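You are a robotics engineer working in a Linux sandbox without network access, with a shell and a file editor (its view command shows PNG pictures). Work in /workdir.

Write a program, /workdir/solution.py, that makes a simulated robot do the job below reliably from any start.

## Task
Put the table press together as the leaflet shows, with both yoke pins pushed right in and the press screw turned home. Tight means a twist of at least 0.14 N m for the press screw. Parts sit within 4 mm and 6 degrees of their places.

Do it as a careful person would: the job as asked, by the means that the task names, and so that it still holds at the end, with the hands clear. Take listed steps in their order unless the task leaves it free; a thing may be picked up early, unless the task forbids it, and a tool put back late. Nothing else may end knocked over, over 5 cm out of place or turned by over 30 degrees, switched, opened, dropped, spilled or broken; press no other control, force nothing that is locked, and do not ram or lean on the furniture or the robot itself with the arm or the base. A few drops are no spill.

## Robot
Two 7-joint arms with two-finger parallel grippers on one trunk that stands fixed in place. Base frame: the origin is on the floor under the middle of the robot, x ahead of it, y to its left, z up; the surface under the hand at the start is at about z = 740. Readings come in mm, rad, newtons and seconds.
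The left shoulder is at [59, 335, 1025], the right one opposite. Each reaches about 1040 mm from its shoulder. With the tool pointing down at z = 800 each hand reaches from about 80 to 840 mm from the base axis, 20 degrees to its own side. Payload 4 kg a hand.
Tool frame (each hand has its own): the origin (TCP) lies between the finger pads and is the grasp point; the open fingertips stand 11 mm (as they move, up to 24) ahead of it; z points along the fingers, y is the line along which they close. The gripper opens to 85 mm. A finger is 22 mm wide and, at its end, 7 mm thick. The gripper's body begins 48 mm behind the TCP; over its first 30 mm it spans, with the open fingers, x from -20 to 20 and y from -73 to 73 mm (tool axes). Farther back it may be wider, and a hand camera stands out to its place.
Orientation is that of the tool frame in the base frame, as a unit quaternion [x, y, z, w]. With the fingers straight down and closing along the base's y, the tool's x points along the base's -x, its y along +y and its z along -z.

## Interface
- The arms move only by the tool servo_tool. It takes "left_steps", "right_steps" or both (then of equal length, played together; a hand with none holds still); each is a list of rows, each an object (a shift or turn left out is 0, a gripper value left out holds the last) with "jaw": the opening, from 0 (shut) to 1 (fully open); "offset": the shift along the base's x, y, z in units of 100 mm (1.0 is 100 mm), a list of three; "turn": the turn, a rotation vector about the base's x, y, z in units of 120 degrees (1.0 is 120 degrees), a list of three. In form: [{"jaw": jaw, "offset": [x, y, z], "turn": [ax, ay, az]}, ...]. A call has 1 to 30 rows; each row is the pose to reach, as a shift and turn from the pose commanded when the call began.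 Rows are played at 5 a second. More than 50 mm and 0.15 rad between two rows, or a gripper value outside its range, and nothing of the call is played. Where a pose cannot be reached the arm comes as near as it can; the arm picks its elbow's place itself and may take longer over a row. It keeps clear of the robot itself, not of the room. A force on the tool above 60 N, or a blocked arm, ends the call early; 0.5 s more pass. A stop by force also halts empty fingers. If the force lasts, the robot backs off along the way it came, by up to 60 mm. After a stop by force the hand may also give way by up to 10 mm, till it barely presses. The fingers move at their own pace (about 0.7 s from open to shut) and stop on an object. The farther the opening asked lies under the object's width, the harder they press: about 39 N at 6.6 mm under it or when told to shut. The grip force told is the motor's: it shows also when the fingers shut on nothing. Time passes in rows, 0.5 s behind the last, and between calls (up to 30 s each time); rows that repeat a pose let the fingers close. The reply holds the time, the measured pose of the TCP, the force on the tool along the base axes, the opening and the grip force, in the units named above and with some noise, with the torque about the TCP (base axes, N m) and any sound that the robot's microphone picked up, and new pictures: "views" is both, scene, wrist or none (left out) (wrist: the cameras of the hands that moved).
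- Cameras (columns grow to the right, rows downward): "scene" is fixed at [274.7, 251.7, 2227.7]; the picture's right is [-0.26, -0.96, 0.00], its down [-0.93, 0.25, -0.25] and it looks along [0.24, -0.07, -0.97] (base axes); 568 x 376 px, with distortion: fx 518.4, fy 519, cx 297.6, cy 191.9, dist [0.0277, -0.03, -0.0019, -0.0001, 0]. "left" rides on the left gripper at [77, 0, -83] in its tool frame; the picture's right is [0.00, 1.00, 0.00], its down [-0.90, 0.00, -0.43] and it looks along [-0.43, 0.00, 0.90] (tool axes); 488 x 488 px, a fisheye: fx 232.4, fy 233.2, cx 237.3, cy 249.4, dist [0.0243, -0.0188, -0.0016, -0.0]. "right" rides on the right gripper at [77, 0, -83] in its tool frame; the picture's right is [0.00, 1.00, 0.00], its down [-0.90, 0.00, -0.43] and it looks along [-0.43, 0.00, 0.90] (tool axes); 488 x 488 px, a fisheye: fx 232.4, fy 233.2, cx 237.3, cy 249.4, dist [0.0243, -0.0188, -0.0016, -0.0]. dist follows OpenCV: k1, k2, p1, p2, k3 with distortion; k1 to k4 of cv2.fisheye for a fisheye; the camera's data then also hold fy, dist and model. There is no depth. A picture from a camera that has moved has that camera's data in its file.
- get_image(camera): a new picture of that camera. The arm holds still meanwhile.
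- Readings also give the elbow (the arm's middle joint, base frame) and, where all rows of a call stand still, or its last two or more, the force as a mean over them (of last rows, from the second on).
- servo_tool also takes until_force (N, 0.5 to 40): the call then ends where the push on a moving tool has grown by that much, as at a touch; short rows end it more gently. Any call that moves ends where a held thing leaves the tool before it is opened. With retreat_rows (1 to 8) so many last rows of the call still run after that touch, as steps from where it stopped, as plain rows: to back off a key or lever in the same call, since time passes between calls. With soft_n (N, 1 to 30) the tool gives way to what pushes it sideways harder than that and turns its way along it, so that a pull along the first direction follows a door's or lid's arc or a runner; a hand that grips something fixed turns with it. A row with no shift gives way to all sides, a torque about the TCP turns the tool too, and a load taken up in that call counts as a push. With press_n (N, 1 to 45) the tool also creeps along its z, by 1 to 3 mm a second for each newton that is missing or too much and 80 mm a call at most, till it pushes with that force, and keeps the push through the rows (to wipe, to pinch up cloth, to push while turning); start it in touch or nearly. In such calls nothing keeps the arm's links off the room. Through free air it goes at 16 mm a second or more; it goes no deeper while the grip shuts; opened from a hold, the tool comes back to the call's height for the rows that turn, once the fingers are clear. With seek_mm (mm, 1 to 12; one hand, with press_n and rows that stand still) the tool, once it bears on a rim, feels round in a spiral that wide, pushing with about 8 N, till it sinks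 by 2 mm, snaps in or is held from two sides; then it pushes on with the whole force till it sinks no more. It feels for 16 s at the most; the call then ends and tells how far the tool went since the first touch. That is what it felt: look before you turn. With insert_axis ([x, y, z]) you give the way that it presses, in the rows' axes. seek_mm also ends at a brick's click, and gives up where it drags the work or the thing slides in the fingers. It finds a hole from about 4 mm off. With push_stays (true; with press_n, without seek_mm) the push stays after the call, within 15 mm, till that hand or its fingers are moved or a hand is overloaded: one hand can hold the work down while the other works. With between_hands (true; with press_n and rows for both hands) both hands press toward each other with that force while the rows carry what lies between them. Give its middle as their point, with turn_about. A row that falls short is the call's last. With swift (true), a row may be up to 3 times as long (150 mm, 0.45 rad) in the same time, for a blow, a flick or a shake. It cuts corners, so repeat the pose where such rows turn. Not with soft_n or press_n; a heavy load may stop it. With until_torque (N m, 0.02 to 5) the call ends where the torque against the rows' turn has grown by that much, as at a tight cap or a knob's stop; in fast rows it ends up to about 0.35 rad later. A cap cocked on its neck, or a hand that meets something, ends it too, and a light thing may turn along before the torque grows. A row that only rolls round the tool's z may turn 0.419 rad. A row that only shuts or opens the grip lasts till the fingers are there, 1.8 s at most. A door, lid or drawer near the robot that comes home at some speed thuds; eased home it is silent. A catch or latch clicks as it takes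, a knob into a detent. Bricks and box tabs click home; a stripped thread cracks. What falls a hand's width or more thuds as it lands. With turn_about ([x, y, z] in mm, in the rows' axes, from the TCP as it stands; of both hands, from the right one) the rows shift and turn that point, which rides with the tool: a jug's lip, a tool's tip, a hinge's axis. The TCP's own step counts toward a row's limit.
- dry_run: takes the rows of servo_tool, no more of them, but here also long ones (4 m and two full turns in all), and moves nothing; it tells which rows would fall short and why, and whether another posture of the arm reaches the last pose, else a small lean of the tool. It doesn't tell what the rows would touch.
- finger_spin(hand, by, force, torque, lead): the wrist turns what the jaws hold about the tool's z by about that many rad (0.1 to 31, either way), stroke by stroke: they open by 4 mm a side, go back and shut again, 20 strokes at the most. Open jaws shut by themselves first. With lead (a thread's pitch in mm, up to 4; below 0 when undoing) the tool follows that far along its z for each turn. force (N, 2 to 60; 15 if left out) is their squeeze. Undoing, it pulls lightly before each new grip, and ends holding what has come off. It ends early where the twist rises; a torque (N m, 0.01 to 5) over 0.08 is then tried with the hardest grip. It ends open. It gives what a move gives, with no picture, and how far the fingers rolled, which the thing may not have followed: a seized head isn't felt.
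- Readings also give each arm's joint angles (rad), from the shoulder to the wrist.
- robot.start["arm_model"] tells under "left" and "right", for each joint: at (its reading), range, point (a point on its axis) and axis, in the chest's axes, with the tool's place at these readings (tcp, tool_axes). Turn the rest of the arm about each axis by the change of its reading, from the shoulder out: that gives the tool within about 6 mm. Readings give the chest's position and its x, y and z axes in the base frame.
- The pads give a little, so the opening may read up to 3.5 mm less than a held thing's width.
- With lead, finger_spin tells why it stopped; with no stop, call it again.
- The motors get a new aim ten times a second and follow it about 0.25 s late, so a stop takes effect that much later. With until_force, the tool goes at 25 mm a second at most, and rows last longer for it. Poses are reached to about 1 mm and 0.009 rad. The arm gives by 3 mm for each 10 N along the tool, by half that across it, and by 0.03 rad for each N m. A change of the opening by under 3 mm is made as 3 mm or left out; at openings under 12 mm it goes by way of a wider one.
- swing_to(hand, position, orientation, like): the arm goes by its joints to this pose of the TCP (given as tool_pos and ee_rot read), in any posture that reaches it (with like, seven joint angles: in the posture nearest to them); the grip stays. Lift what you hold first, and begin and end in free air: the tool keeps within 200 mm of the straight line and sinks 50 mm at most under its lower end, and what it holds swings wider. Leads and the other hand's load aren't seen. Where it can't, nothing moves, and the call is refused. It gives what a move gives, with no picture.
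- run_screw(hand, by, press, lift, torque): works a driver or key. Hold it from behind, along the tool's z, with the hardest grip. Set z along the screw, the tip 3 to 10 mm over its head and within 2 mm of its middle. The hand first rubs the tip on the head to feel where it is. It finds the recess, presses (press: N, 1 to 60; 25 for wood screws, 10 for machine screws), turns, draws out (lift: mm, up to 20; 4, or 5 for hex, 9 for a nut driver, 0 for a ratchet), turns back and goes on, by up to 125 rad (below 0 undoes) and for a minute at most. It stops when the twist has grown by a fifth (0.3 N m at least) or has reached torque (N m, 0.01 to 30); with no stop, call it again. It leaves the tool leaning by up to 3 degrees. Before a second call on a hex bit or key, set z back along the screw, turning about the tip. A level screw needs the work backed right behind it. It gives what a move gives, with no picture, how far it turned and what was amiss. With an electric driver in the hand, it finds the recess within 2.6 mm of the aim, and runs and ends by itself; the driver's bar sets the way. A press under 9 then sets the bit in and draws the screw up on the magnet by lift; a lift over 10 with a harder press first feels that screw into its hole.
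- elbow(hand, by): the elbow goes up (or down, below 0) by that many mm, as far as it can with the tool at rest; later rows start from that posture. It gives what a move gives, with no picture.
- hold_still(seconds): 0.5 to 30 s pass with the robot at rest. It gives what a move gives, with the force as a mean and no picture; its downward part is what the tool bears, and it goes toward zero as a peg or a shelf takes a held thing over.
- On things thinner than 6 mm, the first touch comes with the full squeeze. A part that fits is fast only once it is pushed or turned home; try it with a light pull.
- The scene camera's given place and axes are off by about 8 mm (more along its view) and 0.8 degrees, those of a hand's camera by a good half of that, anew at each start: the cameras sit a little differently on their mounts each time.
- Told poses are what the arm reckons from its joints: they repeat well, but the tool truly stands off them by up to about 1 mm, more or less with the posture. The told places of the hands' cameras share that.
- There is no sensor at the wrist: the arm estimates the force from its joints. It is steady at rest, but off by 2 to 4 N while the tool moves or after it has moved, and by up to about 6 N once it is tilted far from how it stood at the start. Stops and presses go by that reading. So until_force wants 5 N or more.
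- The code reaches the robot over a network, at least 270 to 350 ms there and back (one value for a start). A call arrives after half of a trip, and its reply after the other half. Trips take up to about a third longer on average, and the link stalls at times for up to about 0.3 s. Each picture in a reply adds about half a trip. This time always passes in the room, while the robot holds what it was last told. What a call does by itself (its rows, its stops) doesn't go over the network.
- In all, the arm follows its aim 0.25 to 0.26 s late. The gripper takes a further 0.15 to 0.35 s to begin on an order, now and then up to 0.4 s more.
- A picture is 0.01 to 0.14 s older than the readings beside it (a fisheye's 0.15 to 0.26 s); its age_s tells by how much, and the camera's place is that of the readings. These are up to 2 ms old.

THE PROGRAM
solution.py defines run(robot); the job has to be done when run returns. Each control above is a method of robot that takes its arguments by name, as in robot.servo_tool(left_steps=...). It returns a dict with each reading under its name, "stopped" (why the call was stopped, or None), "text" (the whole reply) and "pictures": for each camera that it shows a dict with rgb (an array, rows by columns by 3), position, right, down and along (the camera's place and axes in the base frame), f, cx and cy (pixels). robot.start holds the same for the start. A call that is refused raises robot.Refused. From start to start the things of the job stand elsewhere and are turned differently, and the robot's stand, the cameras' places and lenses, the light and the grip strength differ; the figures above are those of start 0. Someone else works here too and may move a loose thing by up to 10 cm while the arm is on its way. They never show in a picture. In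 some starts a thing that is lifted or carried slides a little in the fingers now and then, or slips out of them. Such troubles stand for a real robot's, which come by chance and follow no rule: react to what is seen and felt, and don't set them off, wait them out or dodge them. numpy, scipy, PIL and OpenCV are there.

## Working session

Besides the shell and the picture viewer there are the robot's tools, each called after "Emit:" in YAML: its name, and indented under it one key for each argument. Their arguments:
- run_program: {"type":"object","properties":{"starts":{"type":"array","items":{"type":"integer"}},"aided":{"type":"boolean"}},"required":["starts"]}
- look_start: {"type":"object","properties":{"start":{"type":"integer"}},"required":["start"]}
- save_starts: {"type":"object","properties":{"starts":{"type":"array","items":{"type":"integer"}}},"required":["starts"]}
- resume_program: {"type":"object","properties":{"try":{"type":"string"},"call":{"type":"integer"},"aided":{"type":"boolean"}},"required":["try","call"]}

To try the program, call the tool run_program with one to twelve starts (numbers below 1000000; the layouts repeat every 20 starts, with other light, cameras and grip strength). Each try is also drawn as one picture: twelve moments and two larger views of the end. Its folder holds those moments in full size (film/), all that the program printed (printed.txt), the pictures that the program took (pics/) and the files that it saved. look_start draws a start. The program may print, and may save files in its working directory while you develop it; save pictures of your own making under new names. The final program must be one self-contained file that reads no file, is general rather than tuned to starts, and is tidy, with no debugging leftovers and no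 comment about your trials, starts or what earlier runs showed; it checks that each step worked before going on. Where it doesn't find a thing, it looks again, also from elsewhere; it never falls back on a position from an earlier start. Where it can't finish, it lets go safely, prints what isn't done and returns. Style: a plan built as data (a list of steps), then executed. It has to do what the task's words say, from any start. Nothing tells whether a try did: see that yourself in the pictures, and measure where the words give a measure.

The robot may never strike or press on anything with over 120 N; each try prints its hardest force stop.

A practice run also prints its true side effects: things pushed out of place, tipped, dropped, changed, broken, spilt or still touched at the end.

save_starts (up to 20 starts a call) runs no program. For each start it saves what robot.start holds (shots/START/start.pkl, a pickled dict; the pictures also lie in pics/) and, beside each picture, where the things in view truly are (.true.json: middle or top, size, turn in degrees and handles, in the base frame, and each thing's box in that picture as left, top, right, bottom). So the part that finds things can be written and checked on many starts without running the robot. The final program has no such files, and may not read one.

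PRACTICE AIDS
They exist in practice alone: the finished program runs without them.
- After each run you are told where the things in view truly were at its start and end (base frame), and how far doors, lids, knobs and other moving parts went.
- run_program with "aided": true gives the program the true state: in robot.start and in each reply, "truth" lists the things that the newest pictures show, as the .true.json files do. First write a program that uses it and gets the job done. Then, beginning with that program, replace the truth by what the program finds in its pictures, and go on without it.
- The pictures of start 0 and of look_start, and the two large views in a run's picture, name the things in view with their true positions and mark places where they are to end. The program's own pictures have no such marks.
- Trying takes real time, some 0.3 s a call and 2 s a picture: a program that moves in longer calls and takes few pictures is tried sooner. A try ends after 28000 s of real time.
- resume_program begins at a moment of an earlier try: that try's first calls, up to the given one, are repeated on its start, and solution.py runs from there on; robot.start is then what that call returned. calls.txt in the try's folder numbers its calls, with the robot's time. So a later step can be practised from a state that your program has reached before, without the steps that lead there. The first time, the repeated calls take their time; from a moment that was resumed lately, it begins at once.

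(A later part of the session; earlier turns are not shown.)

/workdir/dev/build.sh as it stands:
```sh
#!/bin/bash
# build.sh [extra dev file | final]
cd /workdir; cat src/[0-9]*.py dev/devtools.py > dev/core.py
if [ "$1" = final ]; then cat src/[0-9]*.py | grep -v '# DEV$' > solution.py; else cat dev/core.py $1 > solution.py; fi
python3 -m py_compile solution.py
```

```bash
cd /workdir; cat src/60_parts.py
```

```text
# ---------------------------------------------------------------- the loose parts

@dataclass(eq=False)
class Hold:
    """A way to grip a part: the tool's pose in the part's frame."""
    tool: np.ndarray
    width: float
    cost: float
    play: float = 7.0           # room on each side between the open fingers and the part

    @property
    def opening(self):
        return self.width + 2 * self.play


def holds(site, width, tilts, reaches, cost=0.0, play=7.0):
    """Holds at a site whose z is the way in and whose y is the closing line; the fingertips reach so far past it."""
    return [Hold(site @ turn(Y, tilt) @ shift(z=reach - fingertip(width)), width,
                 cost + 0.3 * abs(tilt) + 2 * (reaches[0] - reach), play) for tilt in tilts for reach in reaches]


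@dataclass(eq=False)
class Kind:
    """All that is known of one kind of part, in its own frame."""
    name: str
    outline: Callable           # its edges as seen from an eye
    tint: Callable              # how much a colour is the part's own
    solids: list
    find: Callable              # the parts that pictures show, as they are laid out, in an area of the table
    alike: list = field(default_factory=lambda: [HERE])     # the turns that leave it as it was
    holds: list = field(default_factory=list)               # those that are fit for putting it in
    rough_holds: list = field(default_factory=list)         # those that only serve to set it down elsewhere
    rests: list = field(default_factory=list)               # the turns in which it may lie; it is set down in the first
    cue: Callable = None                                    # what gives it away in a picture
    probes: np.ndarray = None                               # points where the cue shows (+1) or does not (-1)

    def points(self):
        return np.vstack([solid.points() for solid in self.solids])

    def middle(self):
        return (self.points.min(0) + self.points.max(0)) / 2

    def distance(self, a, b):
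        """How far the part in one pose stands out of itself in another."""
        return np.min([solid.distance(apply(inverse(a) @ b, self.points)) for solid in self.solids], axis=0).max()


@dataclass(eq=False)
class Part:
    """A part where it was last seen, with the fixture that holds it there."""
    kind: Kind
    pose: np.ndarray
    fixture: list = field(default_factory=list)

    def solids(self):
        return [solid.moved(self.pose) for solid in self.kind.solids]

    @property
    def points(self):
        return apply(self.pose, self.kind.points)

    @property
    def middle(self):
        return apply(self.pose, self.kind.middle)


def refit(views, kind, guess, spread, hidden_by=(), axes=HERE, **options):
    """Fits a part's pose with the spread given in other axes, which ride with the part."""
    to_part = inverse(guess) @ axes
    screens = [solid.moved(inverse(guess)) for solid in hidden_by]

    def model(eye):
        eye = apply(to_part, eye)
        return moved(inverse(to_part), unhidden(eye, kind.outline(eye), screens))

    fit = fit_outline(views, model, axes, spread, kind.tint, **options)
    return replace(fit, pose=fit.pose @ inverse(to_part))


def lattice(xs, ys, zs, weight=1.0):
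    return np.array(list(itertools.product(xs, ys, zs, [weight])), float)


def ring(radius, z, count, weight=1.0):
    return np.array([(*turn(Z, angle)[:2, 0] * radius, z, weight) for angle in np.arange(count) * 360 / count])


def spins(step):
    return [turn(Z, angle) for angle in range(0, 360, step)]


def on_table(p):
    """The upright pose on the table under this one."""
    return flat(p[0, 3], p[1, 3], TABLE, heading(p[:3, 0]))


# ---- staves: the frame lies on the top, x along the width

STAVE_WIDTH, STAVE_THICK, STAVE_LENGTH = 26.0, 11.0, 100.0
RACK_PITCH, RACK_HEIGHT, RACK_STAVE_TOP = 42.0, 24.0, TABLE + 106.0
RACK_PLACES = [shift(y=RACK_PITCH * (k - 2.5)) for k in range(6)]


def stave_outline(eye):
    corner = np.array([STAVE_WIDTH / 2, STAVE_THICK / 2, 0])
    return box_outline(eye, -corner - STAVE_LENGTH * Z, corner, (3, 1, 6), rounding=2.0)


def find_staves(views, area):
    """The staves that stand in racks."""
    grid = level_grid(*area, RACK_STAVE_TOP, 2.5)
    oak = evidence(views, oakness, grid, (-4, -25, -50))

    def layers():
        for yaw in range(0, 180, 3):
            across, along = np.abs(stencil_axes(135, 2.5, yaw))
            stave = (np.abs(wrap(along - RACK_PITCH / 2, RACK_PITCH)) < 5.5) & (across < 13) & (along < 120)
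            yield yaw, filtered(oak, contrast_stencil(stave, (along < 130) & (across < 26) & ~stave))

    def in_rack(top):
        return box(on_table(top), 25, 26, 0, RACK_HEIGHT)

    def outline_above_rack(eye, places):
        edges = np.vstack([moved(place, stave_outline(eye - place[:3, 3])) for place in places])
        return edges[edges[:, 2] > -72]

    def stands_at(top):
        return evidence(views, oakness, apply(top, level_grid((-9, 10), (-3, 4), 0, 3.0)), (-4, -25, -50)).mean() > 0.5

    found = []
    for _, point, yaw in peaks(layers(), grid, 3, 150):
        places = [place for place in RACK_PLACES if stands_at(flat(*point, yaw) @ place)]
        if places:
            rack = fit_outline(views, lambda eye: outline_above_rack(eye, places), flat(*point, yaw), (4, 4, 0, 0, 0, 3), oakness)
            tops = [rack.pose @ place for place in places]
            fits = [fit_outline(views, lambda eye: outline_above_rack(eye, [HERE]), top, (2, 2, 0, 0, 0, 1), oakness)
                    for top in tops]
            trace("     rack", round(rack.share, 2), *[f"{f.share:.2f}" for f in fits], rack.pose[:2, 3].round())  # DEV
            if rack.share > 0.25:
                found += [(rack.count, Part(STAVE, fit.pose, [in_rack(fit.pose)])) for fit in fits if fit.share > 0.2]
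    return [part for _, part in sorted(found, key=lambda pair: -pair[0])]


def stave_side_holds():
    """By the faces or by the narrow sides, at a slant, for a stave that has fallen over."""
    tilts = [sign * tilt for tilt in (35, 45, 55, 65, 80, 95, 110) for sign in (1, -1)]
    return [hold for (spin, width), depth, play in
            itertools.product(((HERE, STAVE_THICK), (turn(Z, 90), STAVE_WIDTH)), (15, 32, 50), (8, 4.5))
            for hold in holds(shift(z=-depth) @ spin @ FINGERS_DOWN, width, tilts, (11, 6, 3, 1, -1, -3, -5),
                              0.3 * depth + 5 * (8 - play), play)]


STAVE_FLIPS = [spin @ shift(z=-STAVE_LENGTH / 2) @ flip @ shift(z=STAVE_LENGTH / 2)
               for flip in (HERE, turn(X, 180)) for spin in spins(180)]
STAVE = Kind("stave", stave_outline, oakness, [box(HERE, STAVE_WIDTH / 2, STAVE_THICK / 2, -STAVE_LENGTH, 0)],
             find_staves, STAVE_FLIPS,
             holds(shift(z=-12) @ FINGERS_DOWN, STAVE_THICK, range(-20, 31, 10), (14,)) +
             holds(shift(z=-12) @ turn(Z, 90) @ FINGERS_DOWN, STAVE_WIDTH, range(-20, 31, 10), (14,), 200),
             stave_side_holds(), [HERE, turn(X, 90), turn(Y, 90)], oakness, lattice((-9, 9), (-3, 3), range(-95, 0, 15)))


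# ---- the hoop: the frame lies on its top

HOOP_INNER, HOOP_OUTER, HOOP_HEIGHT = 59.0, 78.0, 19.0
HOOP_MIDDLE = (HOOP_INNER + HOOP_OUTER) / 2


def hoop_outline(eye):
    return np.vstack([round_edge(HOOP_INNER, 0, np.arange(0, 360, 4), inward=1.0),
                      cylinder_outline(eye, HOOP_OUTER, -HOOP_HEIGHT, 0, spacing=6.0)])


def find_hoop(views, area):
    """The hoop, by the step from its shaded inside to its rim all round."""
    grid = level_grid(*area, TABLE + HOOP_HEIGHT, 2.5)
    light, grey = evidence(views, lightness, grid), evidence(views, greyness, grid)
    along, across = stencil_axes(80, 2.5, 0)
    radius, sector = np.hypot(along, across), np.degrees(np.arctan2(across, along)) // 45 % 8
    rim, shade = (radius > 61) & (radius < 72), (radius > 49) & (radius < 57)
    steps = np.sort([filtered(light, contrast_stencil(rim & (sector == k), shade & (sector == k))) for k in range(8)], 0)
    score, point, _ = peaks([(0, steps[1:4].mean(0) * filtered(grey, rim / rim.sum()) ** 2)], grid)[0]
    fit = fit_outline(views, hoop_outline, pose(point), (4, 4, 0, 0, 0, 0))
    return [Part(HOOP, fit.pose)] if score > 0.1 and fit.share > 0.5 else []


HOOP = Kind("hoop", hoop_outline, None,
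            [box(spin @ shift(y=HOOP_MIDDLE), 17, 9.5, -HOOP_HEIGHT, 0) for spin in spins(30)], find_hoop, spins(30),
            holds(shift(0, HOOP_MIDDLE, -8) @ FINGERS_DOWN, HOOP_OUTER - HOOP_INNER, (0, -10, 10, -20, 20), (1, -1), play=8.5) +
            holds(shift(0, -HOOP_MIDDLE, -8) @ FINGERS_DOWN, HOOP_OUTER - HOOP_INNER, (0, -10, 10, -20, 20), (1, -1), play=8.5),
            rests=[HERE], cue=edginess,
            probes=np.vstack([ring(HOOP_INNER, 0, 18), ring(HOOP_OUTER, 0, 18), ring(HOOP_MIDDLE, 0, 18, -1.5)]))


# ---- the pressing plate: the frame lies on its underside

PLATE_RADIUS, PLATE_THICK, POST_RADIUS, PLATE_HEIGHT = 55.0, 11.0, 11.5, 93.0
PLATE_SOLIDS = [cylinder(HERE, PLATE_RADIUS, 0, PLATE_THICK), cylinder(HERE, POST_RADIUS, 0, PLATE_HEIGHT)]


def plate_outline(eye):
    disc, post = PLATE_SOLIDS
    rim = cylinder_outline(eye, PLATE_RADIUS, 0, PLATE_THICK, spacing=5.0)
    cap = round_edge(POST_RADIUS - 0.5, PLATE_HEIGHT, np.arange(0, 360, 10))
    sides = cylinder_outline(eye, POST_RADIUS, 45, PLATE_HEIGHT, (False, False), 5.0)
    return np.vstack([unhidden(eye, rim, [post]), unhidden(eye, np.vstack([cap, sides]), [disc])])


def find_plate(views, area):
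    grid = level_grid(*area, TABLE + PLATE_THICK, 2.5)
    radius = np.hypot(*stencil_axes(75, 2.5, 0))
    disc = contrast_stencil((radius > 25) & (radius < 53), (radius > 60) & (radius < 75))
    score, point, _ = best_match(evidence(views, oakness, grid), grid, [(0, disc)])
    fit = fit_outline(views, plate_outline, pose(point - PLATE_THICK * Z), (4, 4, 0, 0, 0, 0))
    return [Part(PLATE, fit.pose)] if score > 0.2 and fit.share > 0.4 else []


PLATE_POST = shift(z=PLATE_HEIGHT - 12) @ FINGERS_DOWN
PLATE = Kind("pressing plate", plate_outline, None, PLATE_SOLIDS, find_plate, spins(15),
             holds(PLATE_POST, 2 * POST_RADIUS, range(-20, 41, 10), (14,), play=9),
             holds(PLATE_POST @ shift(z=12), 2 * POST_RADIUS, range(40, 71, 6), (14, 10, 6, 3), play=9),
             rests=[HERE, turn(X, 118)], cue=oakness,
             probes=np.vstack([ring(52, 5, 16), ring(60, 5, 16, -1), lattice((-6, 6), (-6, 6), (55, 78)),
                               lattice((0,), (0,), (93,), -2)]))


# ---- the yoke: the frame lies on its nut, y along the bar

BAR_HALF, BAR_SIDE, NUT_RADIUS, NUT_BORE = 126.0, 22.0, 17.0, 6.8
LEG_HALF, YOKE_HEIGHT, YOKE_STAND_TOP = (6.0, 10.0), 177.0, TABLE + 182.5


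def yoke_outline(eye):
    half = BAR_SIDE / 2
    bar = box_outline(eye, (-half, -BAR_HALF, -BAR_SIDE), (half, BAR_HALF, 0), (1.5, 6, 3))
    rim = round_edge(NUT_RADIUS, 0, np.arange(0, 360, 6), inward=1.0)
    edges = [bar[np.abs(bar[:, 1]) > NUT_RADIUS + 4], rim[np.abs(rim[:, 0]) < half - 2]]
    for side in (1, -1):
        middle = side * SOCKET_Y * Y
        leg = box_outline(eye, middle - (*LEG_HALF, YOKE_HEIGHT), middle + (*LEG_HALF, -BAR_SIDE), (1, 1.5, 6))
        leg = leg[(leg[:, 2] > 35 - YOKE_HEIGHT) & (leg[:, 2] < -BAR_SIDE - 1)]
        edges.append(unhidden(eye, leg, [box(HERE, half + 1, BAR_HALF + 1, -BAR_SIDE, 1)]))
    return np.vstack(edges)


def find_yoke(views, area):
    grid = level_grid(*area, YOKE_STAND_TOP, 2.5)
    stencils = []
    for yaw in range(0, 180, 2):
        across, along = np.abs(stencil_axes(150, 2.5, yaw))
        bar = (across < 11) & (along > NUT_RADIUS) & (along < BAR_HALF)
        stencils.append((yaw, contrast_stencil(bar, (across < 24) & (along < BAR_HALF + 20) & ~bar)))
    score, point, yaw = best_match(evidence(views, greenness, grid, (-2, -18)), grid, stencils)
    fit = fit_outline(views, yoke_outline, flat(*point, yaw), (4, 4, 1, 0.3, 1, 2), greenness)
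    return [Part(YOKE, fit.pose, [box(on_table(fit.pose), 30, 142, 0, 30)])] if score > 0.15 and fit.share > 0.4 else []


YOKE = Kind("yoke", yoke_outline, greenness,
            [box(HERE, BAR_SIDE / 2, BAR_HALF, -BAR_SIDE, 0)] +
            [box(shift(y=side * SOCKET_Y), *LEG_HALF, -YOKE_HEIGHT, 0) for side in (1, -1)], find_yoke, spins(180),
            holds(shift(z=-11) @ turn(Z, 90) @ FINGERS_DOWN, BAR_SIDE, range(-10, 46, 5), (13,), play=13),
            rests=[turn(Y, 90), turn(Y, -90)], cue=greenness,
            probes=np.vstack([lattice((-6, 6), (-115, -75, -35, 35, 75, 115), (-17, -5)),
                              lattice((0,), (-121, -111, 111, 121), range(-170, -30, 27))]))


# ---- the pins: the frame lies where handle and shaft meet, z toward the tip

HANDLE_RADIUS, HANDLE_LENGTH, PIN_RADIUS, PIN_LENGTH = 8.0, 40.0, 4.0, 32.0
TRAY_HEIGHT, PIN_IN_TRAY = 12.0, TABLE + 18.0
PIN_HANDLE = cylinder(HERE, HANDLE_RADIUS, -HANDLE_LENGTH, 0)


def pin_outline(eye):
    handle = cylinder_outline(eye, HANDLE_RADIUS, -HANDLE_LENGTH, 0, spacing=2.0)
    shaft = cylinder_outline(eye, PIN_RADIUS, 0, PIN_LENGTH, (False, True), spacing=2.0)
    return np.vstack([handle[(handle[:, 2] < -0.1) | (eye[2] < 0)], unhidden(eye, shaft, [PIN_HANDLE])])


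def find_pins(views, area):
    """The pins in their tray, by their black handles and the shafts that stand out from what is beside them."""
    grid = level_grid(*area, PIN_IN_TRAY + 2, 2.0)
    black, light, wood = (evidence(views, tint, grid) for tint in (blackness, lightness, woodiness))

    def layers():
        for yaw in range(0, 360, 6):
            along, across = stencil_axes(52, 2.0, yaw)
            across = np.abs(across)
            handle = (across < 7) & (along > -39) & (along < -1)
            around = (across < 15) & (along > -47) & (along < 8) & ((across > 9) | (along < -41) | (along > 1))
            ahead = (along > 6) & (along < 30)
            shaft = contrast_stencil(ahead & (across < 3), ahead & (across > 7) & (across < 12))
            standing_out = np.abs(filtered(light, shaft)) + np.abs(filtered(wood, shaft))
            yield yaw, filtered(black, contrast_stencil(handle, around)) * (0.4 + 0.6 * ramp(standing_out, 0, 0.6))

    pins = []
    for score, point, yaw in peaks(layers(), grid, 4, 36):
        guess = frame((*point[:2], PIN_IN_TRAY), Z, turn(Z, yaw)[:3, 0])
        fit = fit_outline(views, pin_outline, guess, (0, 3, 3, 5, 0, 0))
        tray = box(flat(*fit.pose[:2, 3], TABLE, heading(fit.pose[:3, 2])) @ shift(x=-4), 45, 22, 0, TRAY_HEIGHT)
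        trace("     pin", round(score, 2), round(fit.share, 2), fit.pose[:2, 3].round(), round(heading(fit.pose[:3, 2])))  # DEV
        if score > 0.25 and fit.share > 0.4:
            pins.append(Part(PIN, fit.pose, [tray]))
    return pins


PIN_GRIP = frame((0, 0, -22), -Z, -X)
PIN = Kind("pin", pin_outline, None, [PIN_HANDLE, cylinder(HERE, PIN_RADIUS, 0, PIN_LENGTH)], find_pins, spins(10),
           holds(PIN_GRIP, 2 * HANDLE_RADIUS, range(-25, 11, 5), (6, 4.5, 3, 1.5, 0), play=6),
           [hold for along in (-12, 0, 14) for hold in
            holds(shift(z=along) @ PIN_GRIP, 2 * HANDLE_RADIUS, range(-48, 49, 12), (6, 3, 0, -2), abs(along), 4.5)] +
           holds(shift(z=40) @ PIN_GRIP, 2 * PIN_RADIUS, range(-24, 25, 12), (6, 3), 60, 5),
           rests=[turn(Y, -90), turn(Y, 90), HERE], cue=blackness,
           probes=np.vstack([lattice((-4, 4), (-4, 4), (-36, -25, -15, -4)), lattice((0,), (0,), (-46, 6, 12), -1),
                             ring(13, -20, 6, -0.7)]))


# ---- the press screw: the frame lies on its tip, z toward its head and x along its tommy bar

SHAFT_RADIUS, SHAFT_LENGTH, HUB_RADIUS, SCREW_LENGTH = 5.5, 45.5, 13.0, 79.5
TOMMY_RADIUS, TOMMY_HALF, TOMMY_HEIGHT = 5.5, 35.0, 69.0
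TOMMY = shift(z=TOMMY_HEIGHT) @ turn(Y, 90)
SCREW_SOLIDS = [cylinder(HERE, SHAFT_RADIUS, 0, SHAFT_LENGTH), cylinder(HERE, HUB_RADIUS, SHAFT_LENGTH, SCREW_LENGTH),
                cylinder(TOMMY, TOMMY_RADIUS, -TOMMY_HALF, TOMMY_HALF)]
BLOCK_HALF, BLOCK_HEIGHT = 35.0, 50.0


def screw_outline(eye):
    _, hub, tommy = SCREW_SOLIDS
    arms = moved(TOMMY, cylinder_outline(apply(inverse(TOMMY), eye), TOMMY_RADIUS, -TOMMY_HALF, TOMMY_HALF, spacing=2.0))
    arms = unhidden(eye, arms, [hub])
    if eye[2] > SCREW_LENGTH + length(eye[:2]):
        return np.vstack([arms, round_edge(HUB_RADIUS - 1.5, SCREW_LENGTH, np.arange(0, 360, 9))])
    shaft = cylinder_outline(eye, SHAFT_RADIUS, 0, SHAFT_LENGTH, (True, False), 2.0)
    head = cylinder_outline(eye, HUB_RADIUS, SHAFT_LENGTH, SCREW_LENGTH, spacing=2.0)
    return np.vstack([arms, unhidden(eye, shaft, [hub, tommy]), unhidden(eye, head, [tommy])])


def screw_layers(views, grid, yaws, patches):
    """Score maps for a set of patches, each a mask and whether its streaks run along the screw or across it."""
    edges, grey = evidence(views, grain, grid), evidence(views, greyness, grid)
    for yaw in yaws:
        along, across = stencil_axes(56, 1.5, yaw)
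        lengthwise = -(edges * np.exp(-2j * np.radians(yaw))).real
        masks = patches(along, across)
        scores = np.array([filtered(sign * lengthwise, mask / mask.sum()).clip(0) + 0.03 for mask, sign in masks])
        whole = sum(mask for mask, _ in masks)
        yield yaw, scores.prod(0) ** (1 / len(masks)) * ramp(filtered(grey, whole / whole.sum()), 0.15, 0.55)


def find_screw(views, area):
    """The screw, lying or upright, by the streaks of light along its chrome parts."""
    def lying(along, across):
        along = along + SHAFT_LENGTH
        return [((np.abs(across) < 8) & (along > 2) & (along < SHAFT_LENGTH - 3), 1),
                ((np.abs(across) < 15) & (along > SHAFT_LENGTH + 2) & (along < SCREW_LENGTH - 2), 1),
                *[((np.abs(across - side * 25) < 9) & (np.abs(along - TOMMY_HEIGHT) < 8), -1) for side in (1, -1)]]

    def upright(along, across):
        return [*[((np.abs(along - side * 24) < 9) & (np.abs(across) < 7), 1) for side in (1, -1)],
                *[((np.abs(across - side * 11) < 4) & (np.abs(along) < 5), 1) for side in (1, -1)],
                *[((np.abs(along - side * 35) < 3) & (np.abs(across) < 4), -1) for side in (1, -1)]]

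    fits = []
    grid = level_grid(*area, TABLE + HUB_RADIUS, 1.5)
    for score, point, yaw in peaks(screw_layers(views, grid, range(0, 360, 6), lying), grid, 3):
        guess = flat(*point, yaw + 90) @ turn(X, 90) @ shift(z=-SHAFT_LENGTH)
        fits.append((score, fit_outline(views, screw_outline, guess, (3, 0.3, 3, 0.3, 4, 4))))
    grid = level_grid(*area, TABLE + 76, 1.5)
    for score, point, yaw in peaks(screw_layers(views, grid, range(0, 180, 6), upright), grid, 3):
        guess = flat(*point[:2], TABLE + 3, yaw)
        fits.append((score, fit_outline(views, screw_outline, guess, (3, 3, 3, 0, 0, 4))))
    fits.sort(key=lambda found: -found[0] * found[1].share)
    trace("     screw", *[f"{s:.2f}/{f.share:.2f} {f.pose[:3, 3].round()}{'U' if f.pose[2, 2] > .9 else ''}" for s, f in fits[:3]])  # DEV
    return [Part(SCREW, fit.pose) for score, fit in fits if score * fit.share > 0.1]


def screw_holds():
    """By the hub, from above or from the side."""
    found = holds(shift(z=SCREW_LENGTH - 12) @ FINGERS_DOWN, 2 * HUB_RADIUS, range(-40, 41, 10), (14, 8), play=9)
    for camera, roll, height, play in itertools.product((Z, -Z), (0, -20, 20), (49, 46), (9, 5)):
        found += holds(turn(Z, roll) @ frame(height * Z, camera, -Y), 2 * HUB_RADIUS, range(-30, 31, 10), (9, 6, 3),
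                       cost=20 + abs(roll) + 3 * (49 - height) + 5 * (9 - play), play=play)
    return found


def rough_screw_holds():
    """By the shaft from any side, or by an arm of the tommy bar."""
    found = []
    for camera in (1, -1):
        for roll in range(0, 180, 20):
            found += holds(turn(Z, roll) @ frame(30 * Z, camera * Z, -Y), 2 * SHAFT_RADIUS, (-15, 0, 15), (10, 6, 3), 60, 6)
        for arm, pitch in itertools.product((28, -28), range(-90, 91, 45)):
            found += holds(shift(arm, 0, TOMMY_HEIGHT) @ turn(X, pitch) @ frame((0, 0, 0), camera * X, -Z), 2 * TOMMY_RADIUS,
                           (-20, 0, 20), (10, 6), 80)
    return found


SCREW = Kind("press screw", screw_outline, None, SCREW_SOLIDS, find_screw, spins(180), screw_holds(), rough_screw_holds(),
             rests=[turn(X, 90), turn(X, -90), turn(Y, 90), HERE], cue=glint,
             probes=np.vstack([lattice((0,), (0,), range(3, 45, 8)), lattice((-7, 7), (-7, 7), (50, 62, 75)),
                               lattice((-32, -25, -18, 18, 25, 32), (0,), (TOMMY_HEIGHT,)),
                               lattice((-24, 24), (0,), (20, 50), -1)]))


def block_outline(eye):
    return rectangle_edges(BLOCK_HALF, BLOCK_HALF, BLOCK_HEIGHT)


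def find_block(views, area):
    """The wooden block that the screw may stand in."""
    grid = level_grid(*area, TABLE + BLOCK_HEIGHT, 2.5)
    wood = evidence(views, lambda rgb: woodiness(rgb) * (1 - oakness(rgb)) * (1 - redness(rgb)), grid, (0, -25))

    def layers():
        for yaw in range(0, 90, 5):
            reach = np.abs(stencil_axes(70, 2.5, yaw)).max(0)
            yield yaw, filtered(wood, contrast_stencil((reach > 15) & (reach < 34), (reach > 37) & (reach < 47)))

    fits = [fit_outline(views, block_outline, flat(*point[:2], TABLE, yaw), (4, 4, 0, 0, 0, 4))
            for _, point, yaw in peaks(layers(), grid, 6, 60)]
    trace("     block", *[f"{f.share:.2f} {f.pose[:2, 3].round()}" for f in fits])  # DEV
    return [Part(BLOCK, fit.pose) for fit in sorted(fits, key=lambda found: -found.share) if fit.share > 0.35]


BLOCK = Kind("block", block_outline, None, [box(HERE, BLOCK_HALF, BLOCK_HALF, 0, BLOCK_HEIGHT)], find_block)
```

```bash
cd /workdir; cat src/65_stray.py src/70_bench.py src/85_screw.py src/90_plan.py
```

```text
# ---------------------------------------------------------------- parts that lie anyhow

VOXEL, HIGHEST_STRAY, UNSURE = 3.0, 200.0, 0.3


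class Carving:
    """For each voxel over an area of the table, how well all pictures agree that it looks like a kind of part."""

    def __init__(self, views, area, cue, solids, lookalikes):
        layers = [level_grid(*area, z, VOXEL) for z in np.arange(TABLE + 1, TABLE + HIGHEST_STRAY, VOXEL)]
        self.voxels = np.array(layers, np.float32).transpose(2, 1, 0, 3)
        total, count = 0.0, 0
        for view in views:
            planes = np.dstack([cue(view.smooth * view.mount.balance), view.sight(solids, lookalikes)]).astype(np.float32)
            uv = view.project(self.voxels).astype(np.float32).reshape(len(self.voxels), -1, 2)
            value, sight = cv2.remap(planes, uv, None, cv2.INTER_LINEAR).reshape(*self.voxels.shape[:3], 2).T
            seen = np.linalg.norm(self.voxels - view.eye, axis=-1).T < sight + 2
            total, count = total + seen * np.log(value + 0.1), count + seen
        self.values = (np.exp((total + 0.7 * np.log(UNSURE + 0.1)) / (count + 0.7)) - 0.1).T.copy()
        likely = np.flatnonzero(self.values > UNSURE / 2)
        points = self.voxels.reshape(-1, 3)[likely]
        for solid in solids:
            near = np.flatnonzero(((points > solid.bounds[0]) & (points < solid.bounds[1])).all(1))
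            self.values.flat[likely[near[solid.distance(points[near]) < -2]]] = 0

    def covers(self, point):
        return ((self.voxels[0, 0, 0] < point) & (point < self.voxels[-1, -1, -1])).all()

    def at(self, points):
        index = np.rint((points - self.voxels[0, 0, 0]) / VOXEL).astype(int)
        inside = ((index >= 0) & (index < self.values.shape)).all(-1)
        return inside * self.values.take(np.ravel_multi_index(np.moveaxis(index, -1, 0), self.values.shape, "clip"))


def likely_poses(kind, carving, count=8):
    """Poses of a part that suit the carving, by hill climbing from many random ones."""
    random = np.random.default_rng(0)
    probes, weights = kind.probes[:, :3] - kind.middle, kind.probes[:, 3] / kind.probes[:, 3].clip(0).sum()

    def scores(middles, axes):
        return carving.at(middles[..., None, :] + probes @ axes.swapaxes(-1, -2)) @ weights

    def turns(vectors):
        return Rotation.from_rotvec(vectors.reshape(-1, 3), degrees=True).as_matrix().reshape(*vectors.shape, 3)

    odds, many = (carving.values.ravel().astype(float) - UNSURE).clip(0) ** 4 + 1e-30, 120000
    axes = turns(random.uniform(0, 360, (many, 1)) * Z) @ turns(random.normal(0, 30, (many, 3)) * random.random((many, 1)))
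    axes = axes @ random.choice(np.array(kind.rests)[:, :3, :3], many)
    middles = carving.voxels.reshape(-1, 3)[random.choice(len(odds), many, p=odds / odds.sum())]
    middles = middles - (axes @ random.choice(probes[weights > 0], many)[..., None])[..., 0]
    best = np.argsort(-scores(middles, axes))[:600]
    middles, axes, each = middles[best], axes[best], np.arange(len(best))
    for stride in np.geomspace(7, 0.7, 16):
        steps = random.normal(0, stride, (len(each), 14, 6)) * (np.arange(14) > 0)[:, None]
        middles = middles[:, None] + steps[..., :3]
        axes = turns(steps[..., 3:] * 50 / np.abs(probes).max()) @ axes[:, None]
        best = scores(middles, axes).argmax(1)
        middles, axes = middles[each, best], axes[each, best]
    found = []
    for k in np.argsort(-scores(middles, axes)):
        guess = pose(middles[k], axes[k]) @ shift(*-kind.middle)
        if len(found) < count and all(kind.distance(guess, other) > 7 for other in found):
            found.append(guess)
    return found


def settled(kind, guess):
    """The poses near this one in which a part rests squarely on something level."""
    middle, found = apply(guess, kind.middle), []
    for rest in kind.rests:
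        up = max(((guess @ like)[:3, :3] @ rest[2, :3] for like in kind.alike), key=lambda axis: axis[2])
        if angle_between(up, Z) < 60:
            upright = turn(unit(np.cross(up, Z)), angle_between(up, Z))
            found.append(shift(*middle) @ upright @ shift(*-middle) @ guess)
    return found


def find_strays(kind, views, area, solids, lookalikes, guesses):
    """Fits of a part in any pose among the known solids, the surest first. A level pose is the likelier one."""
    carving = Carving(views, area, kind.cue, solids, [solid.grown(3) for solid in lookalikes])

    def fitted(guess, tilt):
        for _ in range(2):
            fit = refit(views, kind, guess, (3, 3, 3, tilt, tilt, 6), solids, pose(apply(guess, kind.middle)),
                        reaches=(5, 3.5, 2.5, 1.5))
            guess = fit.pose
        return fit.weight * (1 if tilt else 1.25), fit

    fits = sorted((fitted(guess, 5) for guess in [*guesses, *likely_poses(kind, carving)]), key=lambda pair: -pair[0])
    fits += [fitted(guess, 0) for _, fit in fits[:4] for guess in settled(kind, fit.pose)]
    fits = [fit for _, fit in sorted(fits, key=lambda pair: -pair[0]) if carving.covers(apply(fit.pose, kind.middle))]
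    trace("     stray", kind.name, *[f"{f.crisp:.2f}/{f.count} {apply(f.pose, kind.middle).round()}" for f in fits[:3]])  # DEV
    return fits


# ---------------------------------------------------------------- the bench

COUNTS = {STAVE: 12, YOKE: 1, HOOP: 1, PLATE: 1, PIN: 2, BLOCK: 1, SCREW: 1}
TABLE_AROUND_BASE = ((-150.0, 400.0), (-570.0, 590.0))
LOW_THINGS = box(flat(600, 100, TABLE), 2000, 2000, 0, PLATE_HEIGHT)
UNSEEN = box(flat(600, 100, TABLE), 2000, 2000, 0, YOKE_STAND_TOP - TABLE)
LEAFLET = [box(shift(500, 300), 190, 330, BELOW_FLOOR, 90), box(shift(500, 300), 100, 330, BELOW_FLOOR, 200)]
TOURS = [[(-40, 230, 90), (220, 170, 90), (220, 440, 90), (-40, 440, 90)],
         [(60, 460, 150), (280, 330, 150), (250, 60, 150), (40, 200, 150), (-80, 100, 30)]]


class Bench:
    """The two hands and what is known of the table."""

    def __init__(self, robot):
        self.robot = robot
        self.hands = self.left, self.right = Hand(robot, "left"), Hand(robot, "right")
        self.base, self.press = None, []
        self.loose, self.fitted, self.fixtures = [], [], []
        self.filled = set()
        self.leads = []         # places near which a missing part may lie
        self.busy, self.yoke_seen = self.right, False

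    def solids(self, without=None):
        """All that is known to stand on the table."""
        parts = [part for part in self.loose + self.fitted if part is not without]
        return self.press + self.fixtures + [solid for part in parts for solid in part.solids + part.fixture]

    def hurdles(self):
        """What the hands keep clear of. Until the tall yoke is found, it may stand anywhere."""
        return self.solids() + ([] if self.yoke_seen else [UNSEEN])

    def sunk(self, part):
        """How deep a part sits in what holds it."""
        tops = [solid.bounds[1, 2] for solid in self.solids(part) + part.fixture if solid.distance(part.points).min() < 0]
        return max(0.0, max(tops, default=TABLE) - part.points[:, 2].min())

    def travel(self, hand, goal, opening=None):
        """A part is carried low; an empty hand keeps above things that may have been moved."""
        hand.travel(goal, self.hurdles() + [TABLE_TOP if hand.load else LOW_THINGS], opening)

    def park(self, hand):
        if gap(hand.pose, hand.rest)[0] > 10:
            self.travel(hand, hand.rest)

    def use(self, hand):
        """Makes room for this hand."""
        self.park(self.right if hand is self.left else self.left)
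        self.busy = hand
        return hand

    def nearer(self, point):
        return min(self.hands, key=lambda hand: length((point - hand.chain.shoulder)[:2]))

    def views(self, hand, stations):
        """Pictures from those of these poses that the hand can take."""
        pictures = []
        for station in stations:
            while clearance(apply(station, hand.points()), self.hurdles()) < TRAVEL_MARGIN:
                station = hand.eased(shift(z=15) @ station)
            if hand.posture(station) is not None:
                self.travel(self.use(hand), station)
                pictures.append(hand.look())
        return pictures

    def of_kind(self, kind):
        return [part for part in self.loose if part.kind is kind]

    def missing(self, kind):
        return COUNTS[kind] - sum(part.kind is kind for part in self.loose + self.fitted)

    def forget(self, part):
        self.loose.remove(part)
        self.fixtures += part.fixture

    def has_room_for(self, part):
        """Whether a part can be where it seems to be, given all else that is known."""
        others = [other for other in self.loose + self.fitted if {part.kind, other.kind} != {SCREW, BLOCK}]
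        solids = self.press + [solid for other in others for solid in other.solids]
        if not part.fixture:
            solids += self.fixtures + [solid for other in others for solid in other.fixture]
        return clearance((part.points + part.middle) / 2, solids) > 0

    def on_table(self, area):
        table = np.array(TABLE_AROUND_BASE) + self.base[:2, 3:]
        return np.clip(area, table[:, :1], table[:, 1:])

    def take_stock(self, views, area, kinds):
        """Notes anew which parts stand in an area of the table as they were laid out."""
        area = self.on_table(area)
        self.loose = [part for part in self.loose if part.kind not in kinds or
                      not ((area[:, 0] < part.middle[:2]) & (part.middle[:2] < area[:, 1])).all()]
        for kind in kinds:
            if views and self.missing(kind) > 0:
                for part in kind.find(views, area):
                    if self.missing(kind) > 0 and self.has_room_for(part):
                        self.loose.append(part)
                        trace("  found", kind.name, part.pose[:3, 3].round(), part.pose[:3, 2])  # DEV

    def stray_fits(self, kind, views, area, guesses=()):
        lookalikes = [solid for part in self.loose + self.fitted if part.kind.cue is kind.cue for solid in part.solids]
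        return find_strays(kind, views, self.on_table(area), self.solids(), lookalikes, guesses) if views else []

    def examine(self, suspect):
        """Notes a part that lies anyhow, if pictures from close by bear it out."""
        size = np.linalg.norm(suspect.points - suspect.middle, axis=1).max()
        TAG[0] = "examine " + suspect.kind.name  # DEV
        views = self.views_of(suspect.middle, 170 + size)
        for fit in self.stray_fits(suspect.kind, views, around(suspect.middle, size + 50), [suspect.pose])[:1]:
            if fit.crisp > 0.38 and fit.count > 55:
                self.loose.append(Part(suspect.kind, fit.pose))
                trace("  stray found", suspect.kind.name, self.loose[-1].middle.round(), fit.pose[:3, 2])  # DEV
                return True
        return False

    def seek_strays(self, kind, views, area):
        """Examines what may be a missing part in these pictures."""
        examined = []
        for fit in self.stray_fits(kind, views, area) if self.missing(kind) > 0 else []:
            suspect = Part(kind, fit.pose)
            if self.missing(kind) > 0 and fit.crisp > 0.2 and len(examined) < 3 and \
                    all(length(suspect.middle - other.middle) > 45 for other in examined):
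                examined.append(suspect)
                self.examine(suspect)

    def views_of(self, point, distance):
        """Pictures of one place from four sides."""
        hand = self.nearer(point)
        ahead = heading(hand.outward(point))
        return self.views(hand, [hand.viewpoint(point, ahead + hand.side * yaw, distance, off_axis=18)
                                 for yaw in (45, 125, 205, 285)])

    def tour(self, hand, stations):
        """Pictures of this hand's side of the table, and the area that they cover."""
        x, y = self.base[:2, 3]
        views = self.views(hand, [hand.viewpoint(np.array([x + dx, y + hand.side * dy, TABLE]), hand.side * yaw, 400,
                                                 off_axis=20) for dx, dy, yaw in stations])
        return views, (WORK_AREA[0], sorted((y - hand.side * 70, y + hand.side * 900)))

    def look_around(self, point, kinds):
        """Takes stock near one place. The last of these kinds is the one that is wanted."""
        views, area = self.views_of(point, 270), around(point, 170)
        self.take_stock(views, area, kinds)
        self.seek_strays(kinds[-1], views, area)

    def search(self, kind):
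        """Follows up the leads to a missing part. If none of its kind is known then, looks over the whole table."""
        while self.leads and self.missing(kind) > 0:
            point = np.array([*self.on_table(around(self.leads[0], 0))[:, 0], TABLE])
            TAG[0] = "lead " + kind.name  # DEV
            self.seek_strays(kind, self.views_of(point, 300), around(point, 200))
            self.leads.pop(0)
        self.leads = []
        for stations, hand in itertools.product(TOURS, self.hands):
            if not self.of_kind(kind):
                TAG[0] = "tour " + kind.name  # DEV
                views, area = self.tour(hand, stations)
                self.take_stock(views, area, [kind])
                self.seek_strays(kind, views, area)
        if not self.of_kind(kind):
            raise Failed(f"no {kind.name} is to be seen")


def around(point, reach):
    return point[:2, None] + [-reach, reach]


def find_base(bench):
    """Finds the press base, and by it the true places of both hand cameras."""
    for hand in bench.hands:
        hand.swing(hand.rest)
    near = None
    for hand in bench.hands:
        bench.use(hand)
        for x, y in ((480, 150), (650, 150), (480, -100), (480, 400)):
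            if near is None:
                views = bench.views(hand, [hand.viewpoint(np.array([x, y, FLOOR_TOP]), 0, 340, off_axis=20)])
                near = spot_base(views) if views else None
        if near is None:
            raise Failed("the press base is nowhere to be seen")
        views, base = [], None
        for yaw, distance, tilt in ((0, 190, 0), (0, 200, 25), (90, 180, 0), (180, 190, 0), (135, 230, 0), (45, 230, 0)):
            station = hand.viewpoint(near, hand.side * yaw, distance, tilt * turn(Z, hand.side * yaw)[:2, 0])
            hand.travel(station, [TABLE_TOP] if views else [UNSEEN])
            views.append(hand.look())
            base = calibrate(views, near) if len(views) >= 4 else None
            if base is not None:
                break
        if base is None:
            raise Failed(f"the {hand.name} camera does not make out the slots of the base")
        balance_white(views, base)
        hand.base = bench.base = base
        near = base[:3, 3]
    bench.press = [solid.moved(bench.base) for solid in BASE_SOLIDS + LEAFLET]


def survey(bench):
    for hand in (bench.right, bench.left):
        bench.take_stock(*bench.tour(hand, TOURS[0]), list(COUNTS))
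        bench.yoke_seen = bool(bench.of_kind(YOKE))
    bench.search(YOKE)
    bench.yoke_seen = True


# ---------------------------------------------------------------- turning the screw

NUT_TOP = TABLE + 207.0
SCREW_TOP = NUT_TOP + SCREW_LENGTH - SHAFT_LENGTH       # once it is home
THREAD_LENGTH = 9.0
TIGHT = 0.3                     # N m, twice what is asked for


def look_for_screw(bench):
    """Looks closely at the screw, which is hard to tell from afar."""
    bench.search(SCREW)
    TAG[0] = "around screw"  # DEV
    bench.look_around(bench.of_kind(SCREW)[0].middle, [BLOCK, SCREW])
    bench.search(SCREW)


def twist(hand):
    hand.call("hold_still", seconds=1.0)
    return hand.moment[2]


def spin(hand, centre, angle, step=ROW_TURN - 0.5, **options):
    """Turns the upright hand about a point, clockwise as seen from above."""
    yaw = yaw_and_lean(hand.pose)[0]
    angles = np.linspace(0, angle, int(np.ceil(abs(angle) / step)) + 1)
    return hand.play([tool_pose(centre, yaw - a) for a in angles], **options)


def grip_hub(hand, centre):
    """Shuts the fingers on the hub, with the tommy bar between them."""
    for _ in range(3):
        hand.set_opening(0)
        if abs(hand.opening - 2 * HUB_RADIUS) < 3:
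            return
        trace("  grip", hand.opening)  # DEV
        hand.set_opening(FULL_OPENING)
        spin(hand, centre, -70 if hand.side * hand.joints[6] > -0.7 else 70)
    raise Failed("the fingers find no hold on the screw")


def tighten(hand, centre):
    """Turns on slowly till the twist is high, and lets go. Returns the twist that the screw bore."""
    if not spin(hand, centre, 50, 2, until_torque=TIGHT + 0.2):
        trace("    tighten free")  # DEV
        return 0.0
    spin(hand, centre, 2, 1)
    borne = twist(hand)
    hand.set_opening(FULL_OPENING)
    free = twist(hand)
    trace(f"    tighten {where(hand.pose)} {borne:.2f} open {free:.2f}")  # DEV
    return borne - free


def turn_till_tight(hand, centre):
    """Turns the screw by its hub, a quarter turn at a time. Returns whether it came tight."""
    for _ in range(45):
        if hand.side * hand.joints[6] > 0.4:
            hand.set_opening(FULL_OPENING)
            spin(hand, centre, -180)
        if hand.opening > 3 * HUB_RADIUS:
            grip_hub(hand, centre)
        stopped = spin(hand, (*centre[:2], hand.at[2]), 90, press_n=6, until_torque=TIGHT)
        trace(f"  stroke {hand.opening} {where(hand.pose)} now {hand.moment[2]:.2f}", hand.force, hand.joints[6], str(stopped)[:20])  # DEV
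        if stopped and tighten(hand, (*centre[:2], hand.at[2])) > TIGHT:
            return True
    return False


def turn_home(bench):
    """Turns the screw till it is tight, and feels that its hub is down on the nut."""
    screw = bench.fitted[-1]
    hand = bench.use(bench.nearer(screw.middle))
    top = np.array([*hand.base[:2, 3], SCREW_TOP])
    wound_back = heading(hand.outward(top)) + hand.side * 165 + 45
    TAG[0] = "turn"  # DEV
    bench.travel(hand, tool_pose(top + 60 * Z, wound_back + wrap(heading(screw.pose[:3, 0]) - wound_back, 180)), FULL_OPENING)
    try:
        hand.move(shift(z=-56) @ hand.pose, step=12, until_force=10)
        tight = turn_till_tight(hand, top + 4 * Z)
    finally:
        hand.set_opening(FULL_OPENING)
        hand.move(raised(hand.pose, SCREW_TOP + 65), step=15)
    if not tight:
        raise Failed("the screw does not come tight")
    proud = press(hand, top, -Z)
    if abs(proud) > PROUD:
        raise Failed(f"the screw is felt {proud:.1f} mm off its place")


# ---------------------------------------------------------------- the plan

def upright(height):
    return shift(z=height - FLOOR_TOP)


SLOT_DEPTH, PIN_HOLE = 21.6, TABLE + 46.0
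STAVE_TOP = FLOOR_TOP - SLOT_DEPTH + STAVE_LENGTH
HOOP_TOP = STAVE_TOP + 3.3

SLOTS = [Seat(spin @ shift(y=SLOT_RADIUS) @ upright(STAVE_TOP), spins(180), -Z, SLOT_DEPTH, hover=90, pitch=1.4,
              buttons=[apply(spin @ upright(STAVE_TOP), SLOT_RADIUS * Y)]) for spin in spins(30)]
ON_STAVES = [Seat(upright(HOOP_TOP), spins(30), -Z, 16, hover=30, pitch=3.0,
                  buttons=[apply(upright(HOOP_TOP), side * HOOP_MIDDLE * Y) for side in (1, -1)])]
ON_FLOOR = [Seat(HERE, spins(15), -Z, HOOP_TOP - FLOOR_TOP, hover=25, pitch=2.5, buttons=[PLATE_HEIGHT * Z])]
SOCKETS = [Seat(upright(NUT_TOP), spins(180), -Z, SOCKET_TOP + YOKE_HEIGHT - NUT_TOP, hover=25, pitch=1.8, push=12,
                buttons=[apply(upright(NUT_TOP), 30 * Y)])]
PIN_HOLES = [Seat(upright(PIN_HOLE) @ frame((-SOCKET_HALF[0], side * SOCKET_Y, 0), Z, X), spins(10), X, PIN_LENGTH,
                  hover=20, pitch=1.3, push=15,
                  buttons=[apply(upright(PIN_HOLE - 4), (-SOCKET_HALF[0] - HANDLE_LENGTH, side * SOCKET_Y, 0))])
             for side in (1, -1)]
NUT = [Seat(upright(NUT_TOP - 22), spins(15), -Z, 22, hover=25, pitch=1.3, push=8,
            buttons=[apply(upright(SCREW_TOP + THREAD_LENGTH), (0, 0, 0))])]


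@dataclass
class Step:
    name: str
    action: Callable
    arguments: tuple = ()
    tries: int = 7


PLAN = [
    Step("find the base", find_base, tries=2),
    Step("look over the table", survey, tries=2),
    *[Step(f"stand stave {n} in a slot", fit_part, (STAVE, SLOTS)) for n in range(1, 13)],
    Step("put the hoop over the staves", fit_part, (HOOP, ON_STAVES)),
    Step("put the pressing plate inside", fit_part, (PLATE, ON_FLOOR)),
    Step("stand the yoke in its sockets", fit_part, (YOKE, SOCKETS)),
    *[Step(f"push pin {n} right in", fit_part, (PIN, PIN_HOLES)) for n in (1, 2)],
    Step("look closely at the press screw", look_for_screw, tries=3),
    Step("put the press screw into the nut", fit_part, (SCREW, NUT)),
    Step("turn the press screw home", turn_home, tries=3),
]


def free_hands(bench):
    """Sets down what a hand still holds, or notes where it was lost."""
    for hand in bench.hands:
        try:
            if hand.load and hand.opening > hand.load.width - 5:
                put_down(bench, hand, hand.load.origin)
        except (Failed, bench.robot.Refused) as trouble:
            print(f"freeing the {hand.name} hand: {trouble}")
        if hand.load:
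            load, hand.load = hand.load, None
            trace("SLIP", load.kind.name, where(hand.pose), "from", load.origin.middle)  # DEV
            bench.leads += [apply(hand.pose @ load.held, load.kind.middle), bench.base[:3, 3]]
            hand.set_opening(load.hold.opening)


def carry_out(bench, step):
    for _ in range(step.tries):
        try:
            trace("STEP", step.name, round(bench.busy.reply["t"]), "call", CALLS[0]); checkpoint(bench, step)  # DEV
            step.action(bench, *step.arguments)
            return True
        except (Failed, bench.robot.Refused) as trouble:
            print(f"{step.name}: {trouble}")
            trace("TROUBLE", step.name, trouble)  # DEV
            free_hands(bench)
    return False


def run(robot):
    bench = Bench(robot)
    done = sum(1 for _ in itertools.takewhile(lambda step: carry_out(bench, step), PLAN))
    for hand in bench.hands:
        try:
            bench.park(hand)
        except (Failed, robot.Refused) as trouble:
            print(f"parking the {hand.name} hand: {trouble}")
    print("not done: " + "; ".join(step.name for step in PLAN[done:]) if PLAN[done:] else "the press is assembled")
```

```bash
cd /workdir; dev/build.sh; cp -r src bak/src_ctx6; cat dev/sumr.py; cat dev/devtools.py
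```

```text
"sumr.py NNN : short summary of the traces of a run"
import sys,glob,re
for f in sorted(glob.glob(f'/workdir/runs/{sys.argv[1]}_*/trace.txt'),key=lambda f:int(f.split('start')[1].split('/')[0])):
    L=open(f).read().split('\n'); out=[]; pk={}; kind=None
    for l in L:
        if l.startswith('JOB'): kind=l.split()[1] if l.split()[1]!='press' and l.split()[1]!='pressing' else l.split()[2]; pk.setdefault(kind,[]).append(0)
        if l.startswith('  peck') and kind: pk[kind][-1]+=1
        if re.match(r'TROUBLE|SLIP|CRASH|   SHORT|   STOP|   SOUND|  grip',l): out.append(l[:int(sys.argv[2]) if len(sys.argv)>2 else 170])
    print('==',f.split('/')[-2],' '.join(k+':'+','.join(map(str,v)) for k,v in pk.items()),'swings',sum('SWING' in l for l in L),'strokes',sum('  stroke' in l for l in L),[l.split()[-3:] for l in L if 'tighten [' in l])
    for l in out[:int(sys.argv[3]) if len(sys.argv)>3 else 8]: print('   ',l.strip())


# ---------------------------------------------------------------- DEV
import pickle, time, traceback
np.set_printoptions(suppress=True, precision=2, linewidth=250)
LOG, TAG, CALLS, POINTS = [], ["start"], [0], []
_trace = open("trace.txt", "w") if __name__ != "core" else None
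QUIET = [False]
def trace(*a):
    if not QUIET[0]: print(*a, file=_trace, flush=True)
_look = Hand.look
def _logged(self):
    v = _look(self)
    pic = self.reply["pictures"][self.name]
    LOG.append(dict(tag=TAG[0], hand=self.name, pic={k: pic[k] for k in pic if k != "rgb"}, rgb=np.asarray(pic["rgb"], np.uint8), tool=self.pose, w=self.opening,
                    t=self.reply["t"], truth={}, q=self.joints))
    return v
Hand.look = _logged
def note(what, fit, guess):
    d = inverse(guess) @ fit.pose
    LOG[-1]["truth"][what] = (guess, fit.pose)
    trace(f"  {what} #{len(LOG) - 1} {fit.share:.2f} {fit.count}", d[:3, 3].round(1), np.degrees(rotvec(d[:3, :3])).round(1))
ALL_SEATS = SLOTS + ON_STAVES + ON_FLOOR + SOCKETS + PIN_HOLES + NUT
def state(bench):
    S = lambda ss: [(s.pose, s.half, s.round) for s in ss]
    P = lambda ps: [(p.kind.name, p.pose, S(p.fixture)) for p in ps]
    return dict(hands={h.name: dict(offset=h.mount.offset, balance=h.mount.balance, base=h.base) for h in bench.hands}, base=bench.base,
                loose=P(bench.loose), fitted=P(bench.fitted), fixtures=S(bench.fixtures), filled=[ALL_SEATS.index(s) for s in bench.filled], busy=bench.busy.name, leads=bench.leads[:])
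def restore(bench, s):
    S = lambda ss: [Solid(*x) for x in ss]
    K = {k.name: k for k in COUNTS}
    P = lambda ps: [Part(K[n], p, S(f)) for n, p, f in ps]
    for h in bench.hands:
        d = s["hands"][h.name]; h.mount.offset, h.mount.balance, h.base = d["offset"], d["balance"], d["base"]
    bench.base = s["base"]; bench.press = [solid.moved(bench.base) for solid in BASE_SOLIDS + LEAFLET]
    bench.loose, bench.fitted, bench.fixtures = P(s["loose"]), P(s["fitted"]), S(s["fixtures"])
    bench.filled = {ALL_SEATS[i] for i in s["filled"]}; bench.busy = getattr(bench, s["busy"]); bench.yoke_seen = True; bench.leads = list(s.get("leads", []))
BENCH = []
def checkpoint(bench, step):
    BENCH[:] = [bench]
    POINTS.append(dict(step=step.name, call=CALLS[0], state=state(bench)))
def where(p):
    y, l = yaw_and_lean(p)
    return f"{p[:3,3].round()} yaw {y:.0f} lean {l.round()}"
class Counting:
    def __init__(self, robot): self._r = robot; self.start = robot.start; self.Refused = robot.Refused
    def __getattr__(self, name):
        f = getattr(self._r, name)
        def call(**k):
            CALLS[0] += 1
            r = f(**k)
            if r["stopped"] and "asked" not in r["stopped"]: trace("   STOP", name, r["stopped"][:200])
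            for line in r["text"].split("\n"):
                if "sound" in line or "hear" in line or "microphone" in line: trace("   SOUND", line[:200])
            return r
        return call
_run = run
RESUME, SKIP, EXTRA = None, (), None
def run(robot):
    global PLAN
    t0 = time.time()
    PLAN = [s for s in PLAN if not any(w in s.name for w in SKIP)]
    if RESUME:
        CALLS[0] = RESUME["call"]
        PLAN = [Step("restore", lambda b: restore(b, RESUME["state"]))] + PLAN[[s.name for s in PLAN].index(RESUME["step"]):]
    if EXTRA: PLAN.append(Step("extra", EXTRA, tries=1))
    try:
        _run(Counting(robot))
    except Exception:
        traceback.print_exc(); trace("CRASH", traceback.format_exc()[-600:])
    trace("END real", round(time.time() - t0), "cpu", round(time.process_time()))
    pickle.dump(dict(log=LOG, hands=state(BENCH[0])["hands"], points=POINTS, end=state(BENCH[0])), open("log.pkl", "wb"))
```

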